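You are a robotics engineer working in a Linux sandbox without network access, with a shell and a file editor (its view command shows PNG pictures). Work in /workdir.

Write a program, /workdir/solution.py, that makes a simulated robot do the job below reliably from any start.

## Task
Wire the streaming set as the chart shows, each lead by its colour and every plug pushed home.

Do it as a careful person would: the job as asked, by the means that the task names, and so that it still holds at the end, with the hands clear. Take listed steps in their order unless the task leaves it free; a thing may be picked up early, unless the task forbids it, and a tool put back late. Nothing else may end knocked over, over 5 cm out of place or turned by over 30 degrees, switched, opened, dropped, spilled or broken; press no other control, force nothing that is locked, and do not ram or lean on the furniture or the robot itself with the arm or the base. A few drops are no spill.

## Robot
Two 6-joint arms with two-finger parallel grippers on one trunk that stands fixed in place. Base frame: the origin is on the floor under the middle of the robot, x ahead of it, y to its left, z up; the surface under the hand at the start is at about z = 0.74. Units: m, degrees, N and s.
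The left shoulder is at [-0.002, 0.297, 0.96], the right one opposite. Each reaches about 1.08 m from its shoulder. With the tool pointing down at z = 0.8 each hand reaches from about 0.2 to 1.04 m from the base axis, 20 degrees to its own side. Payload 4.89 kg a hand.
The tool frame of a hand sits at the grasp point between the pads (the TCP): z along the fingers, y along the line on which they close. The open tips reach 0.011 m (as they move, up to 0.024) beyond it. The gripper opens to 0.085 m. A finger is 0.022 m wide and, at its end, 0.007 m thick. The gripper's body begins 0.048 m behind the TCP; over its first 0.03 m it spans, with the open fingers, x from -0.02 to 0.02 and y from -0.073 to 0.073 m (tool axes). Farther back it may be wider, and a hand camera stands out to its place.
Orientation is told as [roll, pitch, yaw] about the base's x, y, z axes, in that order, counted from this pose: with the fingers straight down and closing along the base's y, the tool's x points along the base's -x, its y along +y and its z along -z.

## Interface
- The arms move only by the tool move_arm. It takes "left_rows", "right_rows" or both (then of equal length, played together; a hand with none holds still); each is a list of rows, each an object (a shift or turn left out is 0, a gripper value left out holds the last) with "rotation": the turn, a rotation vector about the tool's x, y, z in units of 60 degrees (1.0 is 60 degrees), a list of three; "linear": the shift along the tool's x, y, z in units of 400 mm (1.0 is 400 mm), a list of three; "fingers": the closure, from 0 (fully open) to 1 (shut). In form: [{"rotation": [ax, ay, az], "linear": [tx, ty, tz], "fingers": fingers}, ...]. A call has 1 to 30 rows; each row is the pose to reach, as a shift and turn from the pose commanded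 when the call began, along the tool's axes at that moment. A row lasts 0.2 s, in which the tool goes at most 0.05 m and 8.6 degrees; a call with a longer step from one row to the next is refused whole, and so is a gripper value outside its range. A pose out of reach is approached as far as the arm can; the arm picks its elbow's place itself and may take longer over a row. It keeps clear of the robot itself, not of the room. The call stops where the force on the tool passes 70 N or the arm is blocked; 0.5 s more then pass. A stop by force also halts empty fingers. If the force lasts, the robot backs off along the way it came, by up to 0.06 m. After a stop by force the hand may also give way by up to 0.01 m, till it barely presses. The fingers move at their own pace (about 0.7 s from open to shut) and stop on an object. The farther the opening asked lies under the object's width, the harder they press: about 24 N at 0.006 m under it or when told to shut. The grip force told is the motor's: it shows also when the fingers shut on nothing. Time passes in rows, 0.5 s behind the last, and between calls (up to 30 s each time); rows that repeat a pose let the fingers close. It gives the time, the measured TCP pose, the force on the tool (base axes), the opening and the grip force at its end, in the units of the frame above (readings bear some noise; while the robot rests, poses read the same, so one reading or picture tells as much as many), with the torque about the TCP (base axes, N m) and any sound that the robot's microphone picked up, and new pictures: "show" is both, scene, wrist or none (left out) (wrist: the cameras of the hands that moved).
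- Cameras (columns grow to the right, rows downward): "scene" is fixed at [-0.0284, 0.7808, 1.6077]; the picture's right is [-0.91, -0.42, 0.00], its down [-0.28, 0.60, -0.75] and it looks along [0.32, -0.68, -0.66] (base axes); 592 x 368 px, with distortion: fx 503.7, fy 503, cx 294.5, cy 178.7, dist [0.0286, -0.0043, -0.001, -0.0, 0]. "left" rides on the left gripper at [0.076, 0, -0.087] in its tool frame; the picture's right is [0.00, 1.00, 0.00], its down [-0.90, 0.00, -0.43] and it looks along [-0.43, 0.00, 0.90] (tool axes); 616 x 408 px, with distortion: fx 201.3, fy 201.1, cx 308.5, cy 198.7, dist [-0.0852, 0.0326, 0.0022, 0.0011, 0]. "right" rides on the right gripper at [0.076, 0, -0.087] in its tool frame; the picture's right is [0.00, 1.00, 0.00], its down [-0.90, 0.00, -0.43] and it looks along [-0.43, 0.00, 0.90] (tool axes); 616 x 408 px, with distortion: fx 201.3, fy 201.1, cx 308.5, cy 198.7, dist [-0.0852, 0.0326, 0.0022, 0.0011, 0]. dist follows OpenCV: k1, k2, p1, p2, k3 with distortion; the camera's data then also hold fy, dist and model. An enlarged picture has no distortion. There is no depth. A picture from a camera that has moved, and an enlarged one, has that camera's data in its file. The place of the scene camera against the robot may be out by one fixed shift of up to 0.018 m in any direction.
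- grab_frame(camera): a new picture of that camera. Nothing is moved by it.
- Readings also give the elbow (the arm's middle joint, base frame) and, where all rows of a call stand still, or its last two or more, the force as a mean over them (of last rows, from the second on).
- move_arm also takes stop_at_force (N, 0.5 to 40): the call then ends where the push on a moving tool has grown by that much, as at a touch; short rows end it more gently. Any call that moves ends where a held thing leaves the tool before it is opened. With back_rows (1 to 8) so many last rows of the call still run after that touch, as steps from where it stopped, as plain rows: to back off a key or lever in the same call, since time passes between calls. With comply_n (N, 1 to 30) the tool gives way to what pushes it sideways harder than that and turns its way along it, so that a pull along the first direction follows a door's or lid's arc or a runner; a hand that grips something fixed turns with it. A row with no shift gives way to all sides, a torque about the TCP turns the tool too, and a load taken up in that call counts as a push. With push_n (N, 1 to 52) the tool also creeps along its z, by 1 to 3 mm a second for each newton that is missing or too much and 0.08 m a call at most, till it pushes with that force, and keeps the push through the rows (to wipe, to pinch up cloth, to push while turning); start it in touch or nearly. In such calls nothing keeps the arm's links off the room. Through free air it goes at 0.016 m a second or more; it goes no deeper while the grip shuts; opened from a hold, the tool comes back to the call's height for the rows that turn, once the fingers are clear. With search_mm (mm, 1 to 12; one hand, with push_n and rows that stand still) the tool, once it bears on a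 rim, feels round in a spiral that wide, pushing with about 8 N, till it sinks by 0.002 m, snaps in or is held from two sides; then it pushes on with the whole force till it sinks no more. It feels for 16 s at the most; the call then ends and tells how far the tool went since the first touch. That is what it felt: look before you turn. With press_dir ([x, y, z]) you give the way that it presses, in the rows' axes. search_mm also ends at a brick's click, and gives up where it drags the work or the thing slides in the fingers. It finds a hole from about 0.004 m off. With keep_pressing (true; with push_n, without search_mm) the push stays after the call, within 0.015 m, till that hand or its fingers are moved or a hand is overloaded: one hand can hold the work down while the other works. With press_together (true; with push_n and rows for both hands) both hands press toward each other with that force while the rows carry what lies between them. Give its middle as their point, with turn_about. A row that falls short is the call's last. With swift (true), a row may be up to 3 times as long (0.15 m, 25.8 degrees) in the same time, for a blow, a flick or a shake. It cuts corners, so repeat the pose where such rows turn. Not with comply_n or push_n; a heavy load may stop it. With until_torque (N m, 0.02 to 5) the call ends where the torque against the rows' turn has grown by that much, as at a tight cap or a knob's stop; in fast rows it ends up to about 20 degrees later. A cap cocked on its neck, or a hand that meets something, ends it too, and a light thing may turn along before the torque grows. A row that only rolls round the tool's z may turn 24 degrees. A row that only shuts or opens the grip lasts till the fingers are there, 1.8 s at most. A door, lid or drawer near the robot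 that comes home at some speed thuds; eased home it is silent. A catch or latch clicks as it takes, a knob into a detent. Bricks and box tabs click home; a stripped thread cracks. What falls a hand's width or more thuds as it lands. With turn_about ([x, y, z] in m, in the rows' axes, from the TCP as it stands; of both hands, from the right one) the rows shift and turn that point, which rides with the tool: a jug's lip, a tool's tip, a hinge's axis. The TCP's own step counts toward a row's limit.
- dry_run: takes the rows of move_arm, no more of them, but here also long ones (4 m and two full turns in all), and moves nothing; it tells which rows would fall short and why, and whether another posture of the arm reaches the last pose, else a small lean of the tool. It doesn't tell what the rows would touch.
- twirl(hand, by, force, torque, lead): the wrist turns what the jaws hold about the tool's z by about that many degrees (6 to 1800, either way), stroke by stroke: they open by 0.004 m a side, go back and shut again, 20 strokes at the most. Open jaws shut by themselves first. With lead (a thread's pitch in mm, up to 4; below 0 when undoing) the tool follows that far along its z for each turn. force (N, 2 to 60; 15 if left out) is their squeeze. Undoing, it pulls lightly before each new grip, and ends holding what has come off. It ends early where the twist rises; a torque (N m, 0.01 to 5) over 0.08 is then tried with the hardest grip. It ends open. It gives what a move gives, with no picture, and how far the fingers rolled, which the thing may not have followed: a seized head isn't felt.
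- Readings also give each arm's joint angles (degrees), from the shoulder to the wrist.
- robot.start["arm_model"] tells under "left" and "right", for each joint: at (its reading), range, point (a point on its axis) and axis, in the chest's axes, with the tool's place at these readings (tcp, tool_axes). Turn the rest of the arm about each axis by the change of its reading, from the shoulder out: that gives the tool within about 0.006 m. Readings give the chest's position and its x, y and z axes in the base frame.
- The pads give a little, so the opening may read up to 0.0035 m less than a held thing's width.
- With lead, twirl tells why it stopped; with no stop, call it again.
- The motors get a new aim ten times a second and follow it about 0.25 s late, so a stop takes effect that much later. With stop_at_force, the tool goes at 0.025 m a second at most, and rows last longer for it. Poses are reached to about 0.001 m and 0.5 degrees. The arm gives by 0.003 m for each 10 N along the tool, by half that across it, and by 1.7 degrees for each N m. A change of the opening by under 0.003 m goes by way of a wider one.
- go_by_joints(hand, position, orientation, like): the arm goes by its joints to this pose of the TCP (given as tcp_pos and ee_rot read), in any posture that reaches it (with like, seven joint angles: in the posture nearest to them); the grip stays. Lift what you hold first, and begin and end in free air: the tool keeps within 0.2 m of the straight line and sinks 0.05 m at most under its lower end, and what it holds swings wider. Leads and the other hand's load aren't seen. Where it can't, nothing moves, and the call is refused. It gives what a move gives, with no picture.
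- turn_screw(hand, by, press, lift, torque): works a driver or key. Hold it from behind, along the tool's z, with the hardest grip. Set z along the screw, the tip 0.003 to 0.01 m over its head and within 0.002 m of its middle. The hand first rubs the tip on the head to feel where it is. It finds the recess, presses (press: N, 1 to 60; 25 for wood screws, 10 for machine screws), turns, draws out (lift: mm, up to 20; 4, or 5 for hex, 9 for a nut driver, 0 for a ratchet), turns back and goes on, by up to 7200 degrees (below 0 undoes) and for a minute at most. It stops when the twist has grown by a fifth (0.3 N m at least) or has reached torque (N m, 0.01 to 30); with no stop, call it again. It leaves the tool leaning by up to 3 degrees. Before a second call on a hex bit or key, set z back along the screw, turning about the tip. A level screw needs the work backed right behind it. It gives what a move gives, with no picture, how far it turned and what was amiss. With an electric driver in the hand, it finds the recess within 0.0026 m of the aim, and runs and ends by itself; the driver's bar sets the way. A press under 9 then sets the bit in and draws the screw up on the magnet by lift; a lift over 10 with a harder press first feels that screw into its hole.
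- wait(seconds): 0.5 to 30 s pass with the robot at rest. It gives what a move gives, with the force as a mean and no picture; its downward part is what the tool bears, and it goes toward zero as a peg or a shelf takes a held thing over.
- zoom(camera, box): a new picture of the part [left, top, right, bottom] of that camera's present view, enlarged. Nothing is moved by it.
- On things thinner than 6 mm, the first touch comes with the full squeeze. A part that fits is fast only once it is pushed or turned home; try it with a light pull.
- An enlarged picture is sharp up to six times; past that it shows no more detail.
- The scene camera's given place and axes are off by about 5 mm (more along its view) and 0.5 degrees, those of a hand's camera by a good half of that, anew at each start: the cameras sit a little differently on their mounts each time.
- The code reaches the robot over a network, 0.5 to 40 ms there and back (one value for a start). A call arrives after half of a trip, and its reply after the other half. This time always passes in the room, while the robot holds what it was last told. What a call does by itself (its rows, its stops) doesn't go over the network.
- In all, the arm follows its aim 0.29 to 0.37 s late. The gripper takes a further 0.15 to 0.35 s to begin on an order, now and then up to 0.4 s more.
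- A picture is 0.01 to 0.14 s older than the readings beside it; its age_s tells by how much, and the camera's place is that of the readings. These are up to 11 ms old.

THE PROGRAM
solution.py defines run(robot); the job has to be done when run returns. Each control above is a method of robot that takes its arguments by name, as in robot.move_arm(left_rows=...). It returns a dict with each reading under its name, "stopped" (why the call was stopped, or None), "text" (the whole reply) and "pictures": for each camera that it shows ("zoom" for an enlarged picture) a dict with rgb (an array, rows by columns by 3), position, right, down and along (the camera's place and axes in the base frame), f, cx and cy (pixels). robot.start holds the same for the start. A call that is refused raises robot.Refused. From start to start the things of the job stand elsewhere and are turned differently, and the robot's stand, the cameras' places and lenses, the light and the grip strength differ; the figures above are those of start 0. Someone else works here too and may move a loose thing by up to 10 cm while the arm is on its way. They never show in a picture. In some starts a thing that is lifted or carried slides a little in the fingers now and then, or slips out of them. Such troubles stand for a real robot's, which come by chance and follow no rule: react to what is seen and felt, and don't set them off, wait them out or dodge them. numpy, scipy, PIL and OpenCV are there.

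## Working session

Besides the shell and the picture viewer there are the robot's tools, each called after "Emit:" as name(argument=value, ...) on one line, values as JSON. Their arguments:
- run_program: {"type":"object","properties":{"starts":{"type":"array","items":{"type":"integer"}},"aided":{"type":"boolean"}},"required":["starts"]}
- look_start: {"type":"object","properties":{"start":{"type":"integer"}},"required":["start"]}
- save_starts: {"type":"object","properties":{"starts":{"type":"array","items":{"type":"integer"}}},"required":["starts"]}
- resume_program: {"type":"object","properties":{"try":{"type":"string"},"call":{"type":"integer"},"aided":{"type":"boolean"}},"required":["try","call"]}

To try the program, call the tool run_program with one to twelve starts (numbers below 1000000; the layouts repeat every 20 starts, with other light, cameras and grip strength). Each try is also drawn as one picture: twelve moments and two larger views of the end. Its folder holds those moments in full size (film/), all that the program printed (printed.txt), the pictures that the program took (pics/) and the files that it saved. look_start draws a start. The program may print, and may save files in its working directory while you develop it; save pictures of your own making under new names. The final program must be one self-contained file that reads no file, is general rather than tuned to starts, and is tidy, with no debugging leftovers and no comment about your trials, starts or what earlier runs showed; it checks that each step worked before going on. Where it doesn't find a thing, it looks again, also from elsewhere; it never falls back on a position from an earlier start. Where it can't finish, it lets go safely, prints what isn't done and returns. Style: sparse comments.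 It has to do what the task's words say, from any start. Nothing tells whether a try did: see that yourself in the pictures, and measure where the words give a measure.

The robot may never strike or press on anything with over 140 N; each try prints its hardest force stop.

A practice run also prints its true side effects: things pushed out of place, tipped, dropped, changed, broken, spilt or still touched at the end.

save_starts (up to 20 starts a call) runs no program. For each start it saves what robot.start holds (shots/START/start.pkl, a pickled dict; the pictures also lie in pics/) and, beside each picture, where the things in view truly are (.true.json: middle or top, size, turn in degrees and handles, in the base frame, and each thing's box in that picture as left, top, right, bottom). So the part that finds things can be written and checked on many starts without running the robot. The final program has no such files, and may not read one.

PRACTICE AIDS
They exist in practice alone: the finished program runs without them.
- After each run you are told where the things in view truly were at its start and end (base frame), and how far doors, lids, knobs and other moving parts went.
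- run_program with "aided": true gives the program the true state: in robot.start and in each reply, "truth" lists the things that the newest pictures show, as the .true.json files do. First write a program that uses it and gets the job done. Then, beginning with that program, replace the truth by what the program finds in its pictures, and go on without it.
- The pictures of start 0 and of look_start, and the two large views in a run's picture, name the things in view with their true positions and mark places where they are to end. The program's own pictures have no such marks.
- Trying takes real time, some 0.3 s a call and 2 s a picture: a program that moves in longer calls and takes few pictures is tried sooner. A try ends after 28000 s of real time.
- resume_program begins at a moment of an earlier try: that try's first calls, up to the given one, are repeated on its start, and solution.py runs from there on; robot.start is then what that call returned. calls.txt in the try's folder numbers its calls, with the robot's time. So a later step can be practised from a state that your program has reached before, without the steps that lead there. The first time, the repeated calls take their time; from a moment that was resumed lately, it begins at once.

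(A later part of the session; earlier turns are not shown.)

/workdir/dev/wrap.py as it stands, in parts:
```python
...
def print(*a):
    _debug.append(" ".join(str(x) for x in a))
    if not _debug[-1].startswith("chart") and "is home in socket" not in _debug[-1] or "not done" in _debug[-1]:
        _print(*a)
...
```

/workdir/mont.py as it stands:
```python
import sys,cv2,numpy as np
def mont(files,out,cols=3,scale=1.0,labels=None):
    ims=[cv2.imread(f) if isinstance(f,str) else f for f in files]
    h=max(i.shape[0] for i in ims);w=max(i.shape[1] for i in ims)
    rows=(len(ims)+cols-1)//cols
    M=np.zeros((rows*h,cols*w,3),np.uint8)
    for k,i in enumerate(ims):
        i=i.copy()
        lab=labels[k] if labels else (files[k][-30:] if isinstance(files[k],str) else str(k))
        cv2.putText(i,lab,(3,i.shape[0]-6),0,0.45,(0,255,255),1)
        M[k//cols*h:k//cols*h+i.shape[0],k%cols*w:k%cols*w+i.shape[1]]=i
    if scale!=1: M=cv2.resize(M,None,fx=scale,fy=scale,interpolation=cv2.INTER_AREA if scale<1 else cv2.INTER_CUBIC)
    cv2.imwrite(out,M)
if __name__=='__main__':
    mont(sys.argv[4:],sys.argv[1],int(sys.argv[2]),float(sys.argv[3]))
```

View /workdir/v/a.png

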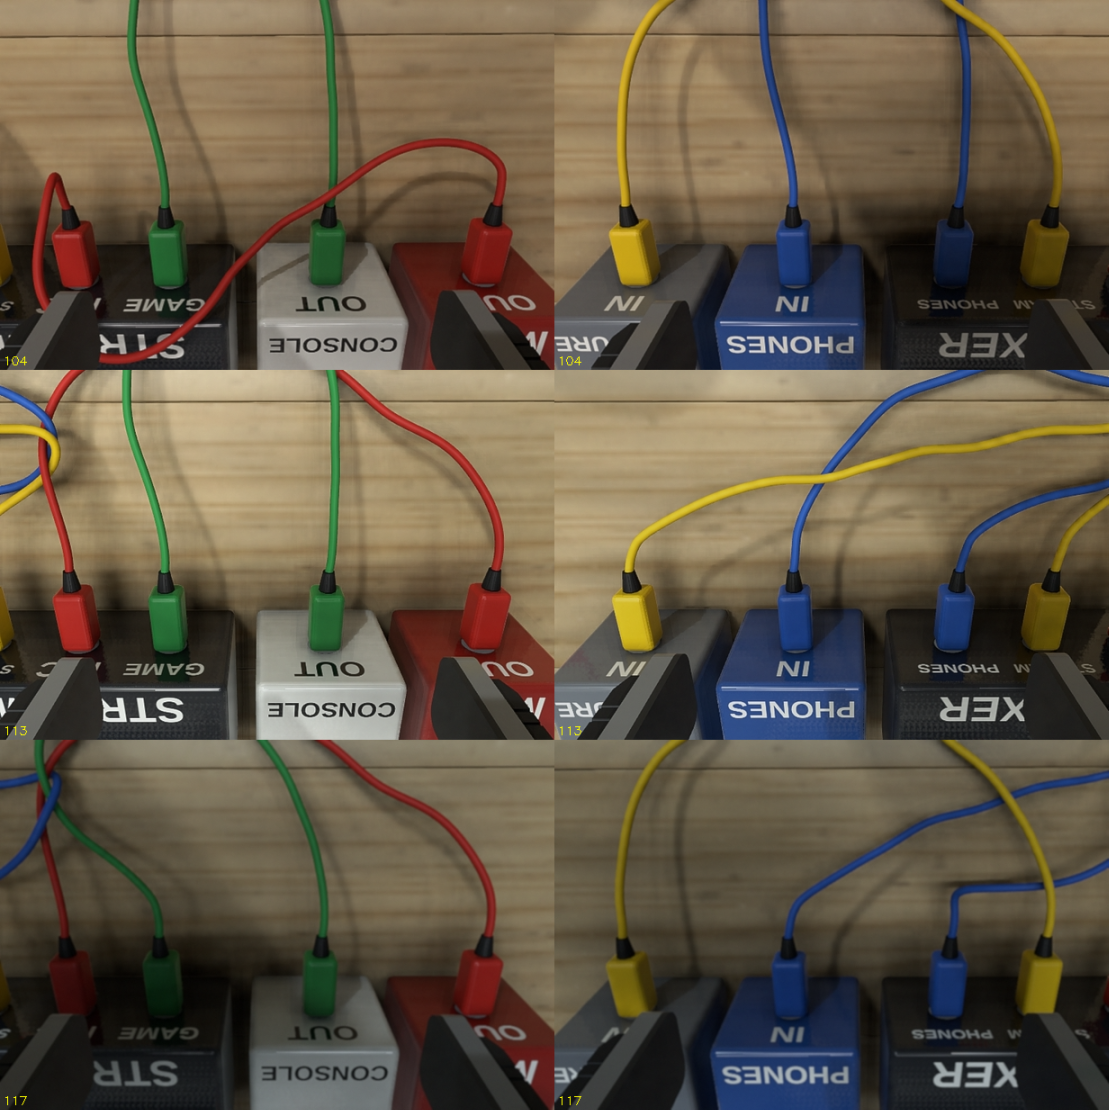

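Emit:
run_program(starts=[101,103,107,108,109,110,112,115,118,119])

```text
start 101: the program ran to its end; ended at 628 s after 275 calls; force stops 0; side effects: none; picture: runs/022_start101/film.png
truly, at the start (base frame, m): red lead middle [0.392, -0.119, 0.743]; red plug middle [0.419, 0.082, 0.748], turned 89.0 degrees; red plug middle [0.367, -0.32, 0.748], turned 83.0 degrees; green lead middle [0.297, 0.09, 0.743]; green plug middle [0.284, 0.299, 0.748], turned 107.0 degrees; green plug middle [0.311, -0.118, 0.748], turned 116.0 degrees; blue lead middle [0.391, -0.012, 0.744]; blue plug middle [0.384, 0.197, 0.748], turned 94.0 degrees; blue plug middle [0.41, -0.218, 0.748], turned 98.0 degrees; yellow lead middle [0.27, -0.108, 0.743]; yellow plug middle [0.308, 0.097, 0.748], turned 76.0 degrees; yellow plug middle [0.233, -0.314, 0.748], turned 109.0 degrees; silver knob middle [0.525, 0.34, 0.748], turned -90.0 degrees; yellow keycap middle [0.47, 0.315, 0.746], turned -90.0 degrees; red keycap middle [0.47, 0.365, 0.746], turned -90.0 degrees; blue keycap middle [0.42, 0.315, 0.746], turned -90.0 degrees
truly, at the end (base frame, m): red lead middle [0.371, 0.083, 0.766]; red plug middle [0.464, 0.008, 0.78], turned 107.0 degrees; red plug middle [0.464, 0.213, 0.78], turned -85.0 degrees; green lead middle [0.349, 0.084, 0.762]; green plug middle [0.464, 0.054, 0.78], turned 27.0 degrees; green plug middle [0.464, 0.133, 0.78], turned -90.0 degrees; blue lead middle [0.349, -0.129, 0.759]; blue plug middle [0.464, -0.084, 0.78], turned -101.0 degrees; blue plug middle [0.464, -0.163, 0.78], turned 75.0 degrees; yellow lead middle [0.359, -0.142, 0.763]; yellow plug middle [0.464, -0.038, 0.78], turned 148.0 degrees; yellow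 plug middle [0.464, -0.243, 0.78], turned -78.0 degrees
truly, parts that move: blue mailer left inner wall turns from 90 (shut) to 0 (open) degrees: -0 at the start, -0 to -0 on the way, -0 at the end; blue mailer left wall top turns from 90 (shut) to 0 (open) degrees: -0 at the start, -0 to -0 on the way, -0 at the end; blue mailer left back ear turns from 90 (shut) to 0 (open) degrees: 0 at the start, 0 to 0 on the way, 0 at the end; blue mailer left outer wall turns from 90 (shut) to 0 (open) degrees: -0 at the start, -0 to -0 on the way, -0 at the end
chart, left to right: red, green, green, red, yellow, blue, blue, yellow
blue plug is home in socket 7
blue plug is home in socket 6
red plug is home in socket 1
red plug is home in socket 4
yellow plug: the lead is caught
green plug: the fingers missed the plug
green plug is home in socket 3
green plug is home in socket 2
yellow plug is home in socket 5
yellow plug is home in socket 8
all plugs are home

start 103: the program ran to its end; ended at 528 s after 232 calls; force stops 0; side effects: none; picture: runs/022_start103/film.png
truly, at the start (base frame, m): red lead middle [0.319, -0.157, 0.743]; red plug middle [0.345, 0.05, 0.748], turned 112.0 degrees; red plug middle [0.292, -0.365, 0.748], turned 101.0 degrees; green lead middle [0.223, -0.056, 0.743]; green plug middle [0.22, -0.265, 0.748], turned 106.0 degrees; blue lead middle [0.403, -0.159, 0.743]; blue plug middle [0.43, 0.048, 0.748], turned 90.0 degrees; blue plug middle [0.375, -0.366, 0.748], turned 116.0 degrees; yellow lead middle [0.352, -0.035, 0.743]; yellow plug middle [0.345, 0.174, 0.748], turned 92.0 degrees; yellow plug middle [0.358, -0.244, 0.748], turned 123.0 degrees; keycap box middle [0.495, -0.435, 0.748], turned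 -90.0 degrees; silver knob middle [0.525, 0.29, 0.748], turned -90.0 degrees; yellow keycap middle [0.47, 0.265, 0.746], turned -90.0 degrees; blue mailer left lid wing middle [0.498, -0.55, 0.741], turned to 0.0 degrees (shut 90.0, open 0.0); leaflet middle [0.754, -0.66, 0.873], turned -90.0 degrees
truly, at the end (base frame, m): red lead middle [0.361, 0.057, 0.757]; red plug middle [0.464, 0.163, 0.78], turned 104.0 degrees; red plug middle [0.464, -0.042, 0.78], turned 3.0 degrees; green lead middle [0.348, 0.038, 0.761]; green plug middle [0.464, 0.083, 0.78], turned 97.0 degrees; green plug middle [0.464, 0.004, 0.78], turned 110.0 degrees; blue lead middle [0.351, -0.157, 0.758]; blue plug middle [0.464, -0.134, 0.78], turned 25.0 degrees; blue plug middle [0.464, -0.213, 0.78], turned 50.0 degrees; yellow lead middle [0.359, -0.197, 0.762]; yellow plug middle [0.464, -0.088, 0.78], turned 144.0 degrees; yellow plug middle [0.464, -0.293, 0.78], turned 77.0 degrees
truly, parts that move: blue mailer left lid wing turns from 90 (shut) to 0 (open) degrees: 0 at the start, 0 to 0 on the way, 0 at the end; blue mailer left inner wall turns from 90 (shut) to 0 (open) degrees: -0 at the start, -0 to -0 on the way, -0 at the end; blue mailer left wall top turns from 90 (shut) to 0 (open) degrees: -0 at the start, -0 to -0 on the way, -0 at the end; blue mailer left back ear turns from 90 (shut) to 0 (open) degrees: 0 at the start, 0 to 0 on the way, 0 at the end; blue mailer left outer wall turns from 90 (shut) to 0 (open) degrees: -0 at the start, -0 to -0 on the way, -0 at the end
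chart, left to right: red, green, green, red, yellow, blue, blue, yellow
blue plug is home in socket 7
blue plug is home in socket 6
yellow plug is home in socket 5
yellow plug is home in socket 8
red plug is home in socket 1
red plug is home in socket 4
green plug is home in socket 2
green plug is home in socket 3
all plugs are home

start 107: the program ran to its end; ended at 677 s after 328 calls; force stops 0; side effects: none; picture: runs/022_start107/film.png
truly, at the start (base frame, m): red lead middle [0.435, -0.153, 0.743]; red plug middle [0.438, 0.056, 0.748], turned 117.0 degrees; red plug middle [0.432, -0.362, 0.748], turned 106.0 degrees; green lead middle [0.237, -0.135, 0.743]; green plug middle [0.224, 0.074, 0.748], turned 104.0 degrees; green plug middle [0.249, -0.343, 0.748], turned 110.0 degrees; blue lead middle [0.37, -0.092, 0.743]; blue plug middle [0.349, 0.116, 0.748], turned 102.0 degrees; blue plug middle [0.391, -0.3, 0.748], turned 128.0 degrees; yellow lead middle [0.332, -0.191, 0.743]; yellow plug middle [0.315, 0.018, 0.748], turned 100.0 degrees; yellow plug middle [0.35, -0.399, 0.748], turned 122.0 degrees; keycap box middle [0.495, -0.485, 0.748], turned -90.0 degrees; blue mailer left inner wall middle [0.341, -0.518, 0.741], turned to -0.0 degrees (shut 90.0, open 0.0); yellow keycap middle [0.47, 0.215, 0.746], turned -90.0 degrees; silver knob middle [0.525, 0.24, 0.748], turned -90.0 degrees
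truly, at the end (base frame, m): red lead middle [0.367, -0.013, 0.763]; red plug middle [0.464, 0.113, 0.78], turned 36.0 degrees; red plug middle [0.464, -0.092, 0.78], turned 104.0 degrees; green lead middle [0.357, -0.038, 0.765]; green plug middle [0.464, 0.033, 0.78], turned -151.0 degrees; green plug middle [0.464, -0.046, 0.78], turned 62.0 degrees; blue lead middle [0.394, -0.223, 0.776]; blue plug middle [0.464, -0.184, 0.78], turned 157.0 degrees; blue plug middle [0.464, -0.263, 0.78], turned 118.0 degrees; yellow lead middle [0.36, -0.249, 0.761]; yellow plug middle [0.464, -0.138, 0.78], turned 90.0 degrees; yellow plug middle [0.464, -0.343, 0.78], turned 73.0 degrees
truly, parts that move: blue mailer left inner wall turns from 90 (shut) to 0 (open) degrees: -0 at the start, -0 to -0 on the way, -0 at the end; blue mailer left wall top turns from 90 (shut) to 0 (open) degrees: -0 at the start, -0 to -0 on the way, -0 at the end; blue mailer left back ear turns from 90 (shut) to 0 (open) degrees: 0 at the start, 0 to 0 on the way, 0 at the end; blue mailer left outer wall turns from 90 (shut) to 0 (open) degrees: -0 at the start, -0 to -0 on the way, -0 at the end; blue mailer left front ear turns from 90 (shut) to 0 (open) degrees: -0 at the start, -0 to -0 on the way, -0 at the end
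chart, left to right: red, green, green, red, yellow, blue, blue, yellow
red plug is home in socket 1
red plug is home in socket 4
green plug is home in socket 2
green plug is home in socket 3
blue plug is home in socket 7
blue plug: another lead is between the fingers
blue plug: another lead is between the fingers
blue plug is home in socket 7
blue plug is home in socket 6
yellow plug: the lead is caught
yellow plug: there is no room for the fingers
yellow plug is home in socket 8
yellow plug is home in socket 5
all plugs are home

start 108: the program ran to its end; ended at 545 s after 246 calls; force stops 0; side effects: none; picture: runs/022_start108/film.png
truly, at the start (base frame, m): red lead middle [0.34, -0.144, 0.743]; red plug middle [0.345, 0.065, 0.748], turned 117.0 degrees; red plug middle [0.335, -0.353, 0.748], turned 105.0 degrees; green lead middle [0.254, -0.196, 0.744]; green plug middle [0.235, 0.01, 0.748], turned 101.0 degrees; green plug middle [0.246, -0.405, 0.748], turned 21.0 degrees; blue lead middle [0.398, -0.173, 0.743]; blue plug middle [0.39, 0.036, 0.748], turned 98.0 degrees; blue plug middle [0.408, -0.382, 0.748], turned 124.0 degrees; yellow lead middle [0.264, -0.063, 0.744]; yellow plug middle [0.263, 0.145, 0.748], turned 108.0 degrees; yellow plug middle [0.265, -0.273, 0.748], turned 89.0 degrees; keycap box middle [0.495, -0.485, 0.748], turned -90.0 degrees; blue mailer left lid wing middle [0.498, -0.6, 0.741], turned to 0.0 degrees (shut 90.0, open 0.0); blue mailer left back ear middle [0.419, -0.591, 0.741], turned to 0.0 degrees (shut 90.0, open 0.0); blue mailer tuck flap middle [0.571, -0.69, 0.741], turned to -0.0 degrees (shut 90.0, open 0.0)
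truly, at the end (base frame, m): red lead middle [0.361, 0.007, 0.757]; red plug middle [0.464, 0.113, 0.78], turned -166.0 degrees; red plug middle [0.464, -0.092, 0.78], turned -40.0 degrees; green lead middle [0.351, -0.007, 0.763]; green plug middle [0.464, -0.046, 0.78], turned 90.0 degrees; green plug middle [0.464, 0.033, 0.78], turned 90.0 degrees; blue lead middle [0.349, -0.225, 0.759]; blue plug middle [0.464, -0.184, 0.78], turned 102.0 degrees; blue plug middle [0.464, -0.263, 0.78], turned 64.0 degrees; yellow lead middle [0.361, -0.247, 0.762]; yellow plug middle [0.464, -0.138, 0.78], turned -95.0 degrees; yellow plug middle [0.464, -0.343, 0.78], turned 90.0 degrees
truly, parts that move: blue mailer left lid wing turns from 90 (shut) to 0 (open) degrees: 0 at the start, 0 to 0 on the way, 0 at the end; blue mailer left back ear turns from 90 (shut) to 0 (open) degrees: 0 at the start, 0 to 0 on the way, 0 at the end; blue mailer tuck flap turns from 90 (shut) to 0 (open) degrees: -0 at the start, -0 to -0 on the way, -0 at the end; blue mailer left inner wall turns from 90 (shut) to 0 (open) degrees: -0 at the start, -0 to -0 on the way, -0 at the end; blue mailer left wall top turns from 90 (shut) to 0 (open) degrees: -0 at the start, -0 to -0 on the way, -0 at the end; blue mailer left outer wall turns from 90 (shut) to 0 (open) degrees: -0 at the start, -0 to -0 on the way, -0 at the end
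chart, left to right: red, green, green, red, yellow, blue, blue, yellow
blue plug is home in socket 7
blue plug is home in socket 6
red plug is home in socket 1
red plug is home in socket 4
yellow plug is home in socket 5
yellow plug is home in socket 8
green plug is home in socket 3
green plug is home in socket 2
all plugs are home

start 109: the program ran to its end; ended at 523 s after 238 calls; force stops 0; side effects: none; picture: runs/022_start109/film.png
truly, at the start (base frame, m): red lead middle [0.337, -0.156, 0.743]; red plug middle [0.371, 0.05, 0.748], turned 117.0 degrees; red plug middle [0.336, -0.364, 0.748], turned 110.0 degrees; green lead middle [0.233, -0.043, 0.743]; green plug middle [0.233, 0.166, 0.748], turned 100.0 degrees; green plug middle [0.234, -0.252, 0.748], turned 107.0 degrees; blue lead middle [0.395, -0.029, 0.743]; blue plug middle [0.405, 0.179, 0.748], turned 96.0 degrees; blue plug middle [0.386, -0.238, 0.748], turned 122.0 degrees; yellow lead middle [0.307, 0.009, 0.743]; yellow plug middle [0.32, 0.218, 0.748], turned 144.0 degrees; yellow plug middle [0.302, -0.2, 0.748], turned 107.0 degrees; keycap box middle [0.495, -0.435, 0.748], turned -90.0 degrees; blue mailer left lid wing middle [0.498, -0.55, 0.741], turned to 0.0 degrees (shut 90.0, open 0.0); yellow keycap middle [0.47, 0.265, 0.746], turned -90.0 degrees; silver knob middle [0.525, 0.29, 0.748], turned -90.0 degrees
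truly, at the end (base frame, m): red lead middle [0.36, 0.06, 0.758]; red plug middle [0.464, -0.042, 0.78], turned -90.0 degrees; red plug middle [0.464, 0.163, 0.78], turned 23.0 degrees; green lead middle [0.348, 0.038, 0.761]; green plug middle [0.464, 0.083, 0.78], turned -65.0 degrees; green plug middle [0.464, 0.004, 0.78], turned 151.0 degrees; blue lead middle [0.349, -0.174, 0.758]; blue plug middle [0.464, -0.134, 0.78], turned -123.0 degrees; blue plug middle [0.464, -0.213, 0.78], turned 52.0 degrees; yellow lead middle [0.359, -0.195, 0.763]; yellow plug middle [0.464, -0.088, 0.78], turned 138.0 degrees; yellow plug middle [0.464, -0.293, 0.78], turned 60.0 degrees
truly, parts that move: blue mailer left lid wing turns from 90 (shut) to 0 (open) degrees: 0 at the start, 0 to 0 on the way, 0 at the end; blue mailer left inner wall turns from 90 (shut) to 0 (open) degrees: -0 at the start, -0 to -0 on the way, -0 at the end; blue mailer left wall top turns from 90 (shut) to 0 (open) degrees: -0 at the start, -0 to -0 on the way, -0 at the end; blue mailer left back ear turns from 90 (shut) to 0 (open) degrees: 0 at the start, 0 to 0 on the way, 0 at the end; blue mailer left outer wall turns from 90 (shut) to 0 (open) degrees: -0 at the start, -0 to -0 on the way, -0 at the end; blue mailer left front ear turns from 90 (shut) to 0 (open) degrees: -0 at the start, -0 to -0 on the way, -0 at the end
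chart, left to right: red, green, green, red, yellow, blue, blue, yellow
blue plug is home in socket 7
blue plug is home in socket 6
yellow plug is home in socket 5
yellow plug is home in socket 8
red plug is home in socket 1
red plug is home in socket 4
green plug is home in socket 2
green plug is home in socket 3
all plugs are home

start 110: the program ran to its end; ended at 468 s after 225 calls; force stops 0; side effects: none; picture: runs/022_start110/film.png
truly, at the start (base frame, m): red lead middle [0.437, -0.076, 0.743]; red plug middle [0.437, 0.133, 0.748], turned 118.0 degrees; red plug middle [0.437, -0.285, 0.748], turned 107.0 degrees; green lead middle [0.352, 0.03, 0.743]; green plug middle [0.356, 0.239, 0.748], turned 55.0 degrees; green plug middle [0.328, -0.177, 0.748], turned 107.0 degrees; blue lead middle [0.519, -0.047, 0.743]; blue plug middle [0.534, 0.161, 0.748], turned 92.0 degrees; blue plug middle [0.504, -0.256, 0.748], turned 118.0 degrees; yellow lead middle [0.364, -0.115, 0.743]; yellow plug middle [0.336, 0.092, 0.748], turned 104.0 degrees; yellow plug middle [0.374, -0.324, 0.748], turned -120.0 degrees; silver knob middle [0.625, 0.29, 0.748], turned -90.0 degrees; yellow keycap middle [0.57, 0.265, 0.746], turned -90.0 degrees; blue keycap middle [0.52, 0.265, 0.746], turned -90.0 degrees; red keycap middle [0.57, 0.315, 0.746], turned -90.0 degrees
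truly, at the end (base frame, m): red lead middle [0.461, 0.057, 0.758]; red plug middle [0.564, 0.163, 0.78], turned 97.0 degrees; red plug middle [0.564, -0.042, 0.78], turned -48.0 degrees; green lead middle [0.448, 0.038, 0.761]; green plug middle [0.564, 0.083, 0.78], turned 75.0 degrees; green plug middle [0.564, 0.004, 0.78], turned -138.0 degrees; blue lead middle [0.45, -0.169, 0.76]; blue plug middle [0.564, -0.134, 0.78], turned -89.0 degrees; blue plug middle [0.564, -0.213, 0.78], turned 84.0 degrees; yellow lead middle [0.459, -0.196, 0.764]; yellow plug middle [0.564, -0.088, 0.78], turned -152.0 degrees; yellow plug middle [0.564, -0.293, 0.78], turned 34.0 degrees
truly, parts that move: blue mailer left inner wall turns from 90 (shut) to 0 (open) degrees: -0 at the start, -0 to -0 on the way, -0 at the end; blue mailer left wall top turns from 90 (shut) to 0 (open) degrees: -0 at the start, -0 to -0 on the way, -0 at the end; blue mailer left back ear turns from 90 (shut) to 0 (open) degrees: 0 at the start, 0 to 0 on the way, 0 at the end; blue mailer left outer wall turns from 90 (shut) to 0 (open) degrees: -0 at the start, -0 to -0 on the way, -0 at the end; blue mailer left front ear turns from 90 (shut) to 0 (open) degrees: -0 at the start, -0 to -0 on the way, -0 at the end
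chart, left to right: red, green, green, red, yellow, blue, blue, yellow
blue plug is home in socket 7
blue plug is home in socket 6
yellow plug is home in socket 5
yellow plug is home in socket 8
red plug is home in socket 1
red plug is home in socket 4
green plug is home in socket 2
green plug is home in socket 3
all plugs are home

start 112: the program ran to its end; ended at 514 s after 238 calls; force stops 0; side effects: none; picture: runs/022_start112/film.png
truly, at the start (base frame, m): red lead middle [0.537, -0.039, 0.743]; red plug middle [0.535, 0.17, 0.748], turned 119.0 degrees; red plug middle [0.539, -0.248, 0.748], turned 107.0 degrees; green lead middle [0.349, -0.067, 0.743]; green plug middle [0.34, 0.142, 0.748], turned 103.0 degrees; green plug middle [0.359, -0.276, 0.748], turned 109.0 degrees; blue lead middle [0.468, -0.113, 0.743]; blue plug middle [0.464, 0.096, 0.748], turned 97.0 degrees; blue plug middle [0.473, -0.322, 0.748], turned 123.0 degrees; yellow lead middle [0.421, -0.092, 0.743]; yellow plug middle [0.415, 0.117, 0.748], turned 97.0 degrees; yellow plug middle [0.426, -0.301, 0.748], turned 119.0 degrees; blue keycap middle [0.52, 0.265, 0.746], turned -90.0 degrees; yellow keycap middle [0.57, 0.265, 0.746], turned -90.0 degrees; purple keycap middle [0.47, 0.265, 0.746], turned -90.0 degrees; silver knob middle [0.625, 0.29, 0.748], turned -90.0 degrees
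truly, at the end (base frame, m): red lead middle [0.461, 0.054, 0.759]; red plug middle [0.564, 0.163, 0.78], turned -95.0 degrees; red plug middle [0.564, -0.042, 0.78], turned -110.0 degrees; green lead middle [0.449, 0.032, 0.761]; green plug middle [0.564, 0.083, 0.78], turned 112.0 degrees; green plug middle [0.564, 0.004, 0.78], turned 111.0 degrees; blue lead middle [0.449, -0.181, 0.76]; blue plug middle [0.564, -0.134, 0.78], turned 90.0 degrees; blue plug middle [0.564, -0.213, 0.78], turned 97.0 degrees; yellow lead middle [0.459, -0.199, 0.764]; yellow plug middle [0.564, -0.088, 0.78], turned 90.0 degrees; yellow plug middle [0.564, -0.293, 0.78], turned 70.0 degrees
truly, parts that move: blue mailer left inner wall turns from 90 (shut) to 0 (open) degrees: -0 at the start, -0 to -0 on the way, -0 at the end; blue mailer left wall top turns from 90 (shut) to 0 (open) degrees: -0 at the start, -0 to -0 on the way, -0 at the end; blue mailer left back ear turns from 90 (shut) to 0 (open) degrees: 0 at the start, 0 to 0 on the way, 0 at the end; blue mailer left outer wall turns from 90 (shut) to 0 (open) degrees: -0 at the start, -0 to -0 on the way, -0 at the end; blue mailer left front ear turns from 90 (shut) to 0 (open) degrees: -0 at the start, -0 to -0 on the way, -0 at the end
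chart, left to right: red, green, green, red, yellow, blue, blue, yellow
red plug is home in socket 1
red plug is home in socket 4
green plug is home in socket 2
green plug is home in socket 3
blue plug is home in socket 7
blue plug is home in socket 6
yellow plug is home in socket 8
yellow plug is home in socket 5
all plugs are home

start 115: the program ran to its end; ended at 501 s after 229 calls; force stops 0; side effects: none; picture: runs/022_start115/film.png
truly, at the start (base frame, m): red lead middle [0.439, 0.004, 0.743]; red plug middle [0.397, 0.209, 0.748], turned 141.0 degrees; red plug middle [0.491, -0.199, 0.748], turned 123.0 degrees; green lead middle [0.275, -0.043, 0.743]; green plug middle [0.271, 0.166, 0.748], turned 101.0 degrees; green plug middle [0.278, -0.252, 0.748], turned 108.0 degrees; blue lead middle [0.42, -0.084, 0.744]; blue plug middle [0.464, 0.119, 0.748], turned 99.0 degrees; blue plug middle [0.392, -0.288, 0.748], turned 78.0 degrees; yellow lead middle [0.324, 0.065, 0.743]; yellow plug middle [0.323, 0.273, 0.748], turned 96.0 degrees; yellow plug middle [0.326, -0.144, 0.748], turned 118.0 degrees; silver knob middle [0.575, 0.34, 0.748], turned -90.0 degrees; yellow keycap middle [0.52, 0.315, 0.746], turned -90.0 degrees; keycap box middle [0.545, -0.385, 0.748], turned -90.0 degrees; blue keycap middle [0.47, 0.315, 0.746], turned -90.0 degrees
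truly, at the end (base frame, m): red lead middle [0.411, 0.104, 0.757]; red plug middle [0.514, 0.008, 0.78], turned 167.0 degrees; red plug middle [0.514, 0.213, 0.78], turned -55.0 degrees; green lead middle [0.398, 0.088, 0.761]; green plug middle [0.514, 0.133, 0.78], turned 106.0 degrees; green plug middle [0.514, 0.054, 0.78], turned 26.0 degrees; blue lead middle [0.399, -0.128, 0.76]; blue plug middle [0.514, -0.084, 0.78], turned 90.0 degrees; blue plug middle [0.514, -0.163, 0.78], turned -74.0 degrees; yellow lead middle [0.409, -0.15, 0.764]; yellow plug middle [0.514, -0.243, 0.78], turned 162.0 degrees; yellow plug middle [0.514, -0.038, 0.78], turned -90.0 degrees
truly, parts that move: blue mailer left inner wall turns from 90 (shut) to 0 (open) degrees: -0 at the start, -0 to -0 on the way, -0 at the end; blue mailer left wall top turns from 90 (shut) to 0 (open) degrees: -0 at the start, -0 to -0 on the way, -0 at the end; blue mailer left back ear turns from 90 (shut) to 0 (open) degrees: 0 at the start, 0 to 0 on the way, 0 at the end; blue mailer left outer wall turns from 90 (shut) to 0 (open) degrees: -0 at the start, -0 to -0 on the way, -0 at the end; blue mailer left front ear turns from 90 (shut) to 0 (open) degrees: -0 at the start, -0 to -0 on the way, -0 at the end
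chart, left to right: red, green, green, red, yellow, blue, blue, yellow
blue plug is home in socket 7
blue plug is home in socket 6
yellow plug is home in socket 8
yellow plug is home in socket 5
red plug is home in socket 4
red plug is home in socket 1
green plug is home in socket 2
green plug is home in socket 3
all plugs are home

start 118: the program ran to its end; ended at 485 s after 227 calls; force stops 0; side effects: none; picture: runs/022_start118/film.png
truly, at the start (base frame, m): red lead middle [0.437, 0.036, 0.743]; red plug middle [0.435, 0.245, 0.748], turned 119.0 degrees; red plug middle [0.439, -0.173, 0.748], turned 107.0 degrees; green lead middle [0.349, -0.019, 0.743]; green plug middle [0.362, 0.189, 0.748], turned 97.0 degrees; green plug middle [0.336, -0.228, 0.748], turned 103.0 degrees; blue lead middle [0.499, 0.033, 0.743]; blue plug middle [0.509, 0.242, 0.748], turned 93.0 degrees; blue plug middle [0.489, -0.175, 0.748], turned 119.0 degrees; yellow lead middle [0.377, 0.096, 0.743]; yellow plug middle [0.37, 0.305, 0.748], turned 97.0 degrees; yellow plug middle [0.385, -0.112, 0.748], turned 120.0 degrees; silver knob middle [0.625, 0.44, 0.748], turned -90.0 degrees; leaflet middle [0.794, 0.6, 0.873], turned -90.0 degrees; yellow keycap middle [0.57, 0.415, 0.746], turned -90.0 degrees; red keycap middle [0.57, 0.465, 0.746], turned -90.0 degrees
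truly, at the end (base frame, m): red lead middle [0.461, 0.202, 0.76]; red plug middle [0.564, 0.108, 0.78], turned -117.0 degrees; red plug middle [0.564, 0.313, 0.78], turned -90.0 degrees; green lead middle [0.448, 0.188, 0.761]; green plug middle [0.564, 0.233, 0.78], turned 101.0 degrees; green plug middle [0.564, 0.154, 0.78], turned -128.0 degrees; blue lead middle [0.45, -0.011, 0.76]; blue plug middle [0.564, 0.016, 0.78], turned 85.0 degrees; blue plug middle [0.564, -0.063, 0.78], turned 73.0 degrees; yellow lead middle [0.46, -0.049, 0.761]; yellow plug middle [0.564, 0.062, 0.78], turned 90.0 degrees; yellow plug middle [0.564, -0.143, 0.78], turned 62.0 degrees
truly, parts that move: blue mailer left inner wall turns from 90 (shut) to 0 (open) degrees: -0 at the start, -0 to -0 on the way, -0 at the end; blue mailer left wall top turns from 90 (shut) to 0 (open) degrees: -0 at the start, -0 to -0 on the way, -0 at the end; blue mailer left back ear turns from 90 (shut) to 0 (open) degrees: 0 at the start, 0 to 0 on the way, 0 at the end; blue mailer left outer wall turns from 90 (shut) to 0 (open) degrees: -0 at the start, -0 to -0 on the way, -0 at the end; blue mailer left front ear turns from 90 (shut) to 0 (open) degrees: -0 at the start, -0 to -0 on the way, -0 at the end
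chart, left to right: red, green, green, red, yellow, blue, blue, yellow
blue plug is home in socket 7
blue plug is home in socket 6
yellow plug is home in socket 8
yellow plug is home in socket 5
red plug is home in socket 4
red plug is home in socket 1
green plug is home in socket 2
green plug is home in socket 3
all plugs are home

start 119: the program ran to its end; ended at 565 s after 261 calls; force stops 0; side effects: none; picture: runs/022_start119/film.png
truly, at the start (base frame, m): red lead middle [0.592, 0.049, 0.743]; red plug middle [0.591, 0.258, 0.748], turned 118.0 degrees; red plug middle [0.592, -0.16, 0.748], turned 107.0 degrees; green lead middle [0.393, 0.108, 0.743]; green plug middle [0.391, 0.317, 0.748], turned 101.0 degrees; green plug middle [0.395, -0.101, 0.748], turned 107.0 degrees; blue lead middle [0.524, -0.002, 0.743]; blue plug middle [0.544, 0.206, 0.748], turned 90.0 degrees; blue plug middle [0.504, -0.21, 0.748], turned 116.0 degrees; yellow lead middle [0.453, 0.166, 0.743]; yellow plug middle [0.447, 0.375, 0.748], turned 97.0 degrees; yellow plug middle [0.46, -0.043, 0.748], turned 119.0 degrees; keycap box middle [0.645, -0.285, 0.748], turned -90.0 degrees; blue mailer left inner wall middle [0.491, -0.318, 0.741], turned to -0.0 degrees (shut 90.0, open 0.0); blue mailer left wall top middle [0.491, -0.349, 0.741], turned to -0.0 degrees (shut 90.0, open 0.0); purple keycap middle [0.52, 0.415, 0.746], turned -90.0 degrees
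truly, at the end (base frame, m): red lead middle [0.529, 0.175, 0.779]; red plug middle [0.614, 0.313, 0.78], turned -99.0 degrees; red plug middle [0.614, 0.108, 0.78], turned 179.0 degrees; green lead middle [0.51, 0.153, 0.784]; green plug middle [0.614, 0.233, 0.78], turned 134.0 degrees; green plug middle [0.614, 0.154, 0.78], turned -109.0 degrees; blue lead middle [0.507, 0.003, 0.755]; blue plug middle [0.614, -0.063, 0.78], turned -90.0 degrees; blue plug middle [0.614, 0.016, 0.78], turned 88.0 degrees; yellow lead middle [0.51, -0.035, 0.76]; yellow plug middle [0.614, 0.062, 0.78], turned 159.0 degrees; yellow plug middle [0.614, -0.143, 0.78], turned 90.0 degrees
truly, parts that move: blue mailer left inner wall turns from 90 (shut) to 0 (open) degrees: -0 at the start, -0 to -0 on the way, -0 at the end; blue mailer left wall top turns from 90 (shut) to 0 (open) degrees: -0 at the start, -0 to -0 on the way, -0 at the end; blue mailer left back ear turns from 90 (shut) to 0 (open) degrees: 0 at the start, 0 to 0 on the way, 0 at the end; blue mailer left outer wall turns from 90 (shut) to 0 (open) degrees: -0 at the start, -0 to -0 on the way, -0 at the end; blue mailer left front ear turns from 90 (shut) to 0 (open) degrees: -0 at the start, -0 to -0 on the way, -0 at the end
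chart, left to right: red, green, green, red, yellow, blue, blue, yellow
red plug is home in socket 1
red plug is home in socket 4
green plug is home in socket 2
green plug is home in socket 3
blue plug: the lead is caught
blue plug is home in socket 6
blue plug is home in socket 7
yellow plug is home in socket 5
yellow plug is home in socket 8
all plugs are home
```

```bash
cd /workdir && cmp solution.py runs/022_start119/solution.py && cmp solution.py runs/021_start100/solution.py && echo "same file as tried"; grep -nE "debug|open\(|pickle|truth" solution.py; head -5 runs/022_start101/calls.txt | cut -c1-220; echo; grep -ciE "thud|left the tool|slip" runs/02[12]_*/calls.txt | grep -v ":0"; python3 - <<'E'
import glob
from mont import mont
fs=[];lab=[]
for s in (101,107,119):
    z=sorted(glob.glob(f'runs/022_start{s}/pics/*_zoom.png'),key=lambda f:int(f.split('/')[-1].split('_')[0]))
    fs+=z[-2:];lab+=[str(s)]*2
print(fs)
mont(fs,'v/a.png',2,0.9,labels=lab)
E
```

```text
same file as tried
1 2.0 s move_arm
2 4.6 s move_arm
3 7.9 s move_arm
4 7.9 s zoom
5 7.9 s zoom

['runs/022_start101/pics/315_zoom.png', 'runs/022_start101/pics/317_zoom.png', 'runs/022_start107/pics/374_zoom.png', 'runs/022_start107/pics/376_zoom.png', 'runs/022_start119/pics/301_zoom.png', 'runs/022_start119/pics/304_zoom.png']
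```

View /workdir/v/a.png

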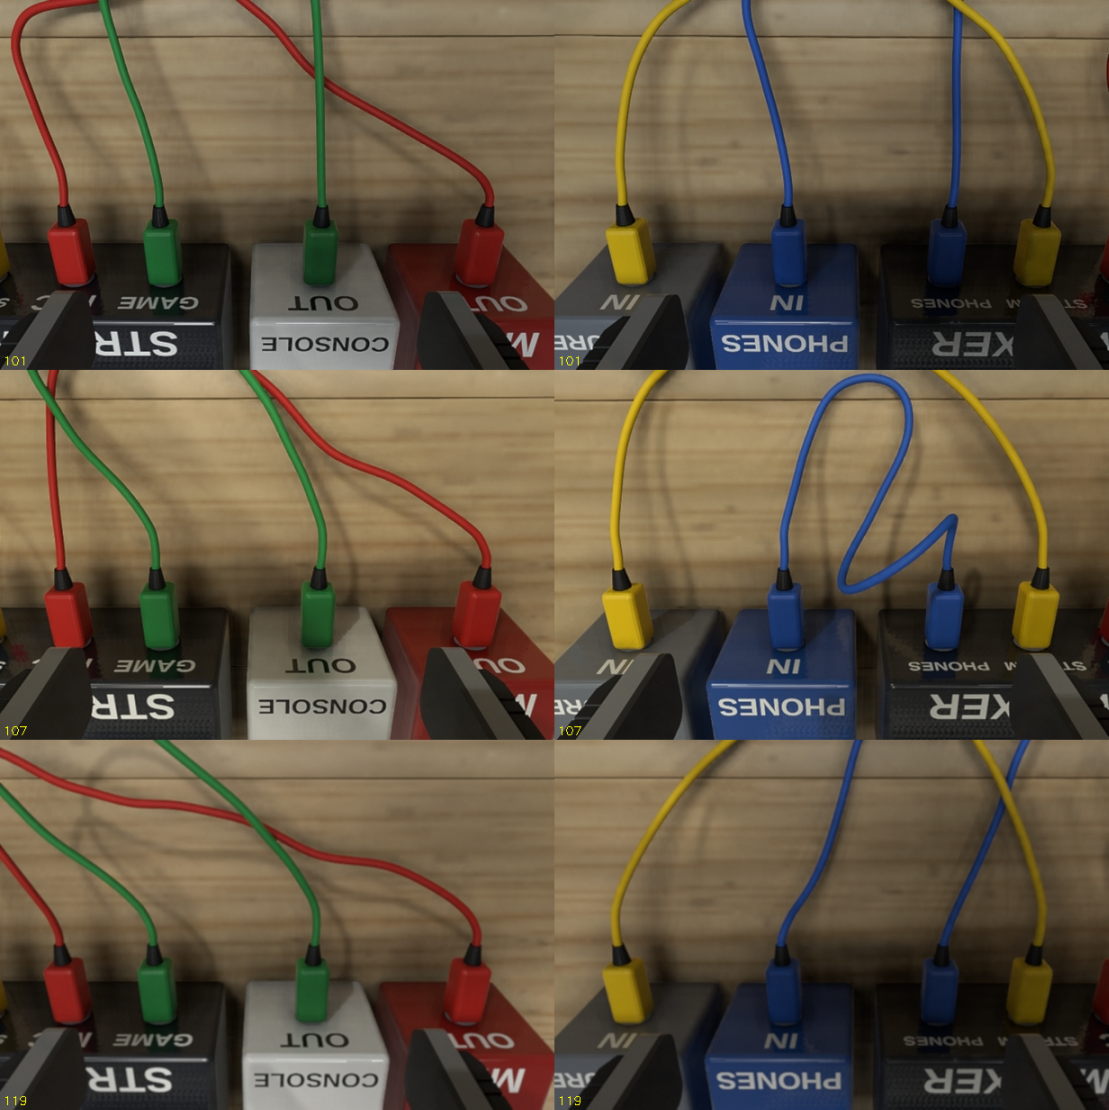

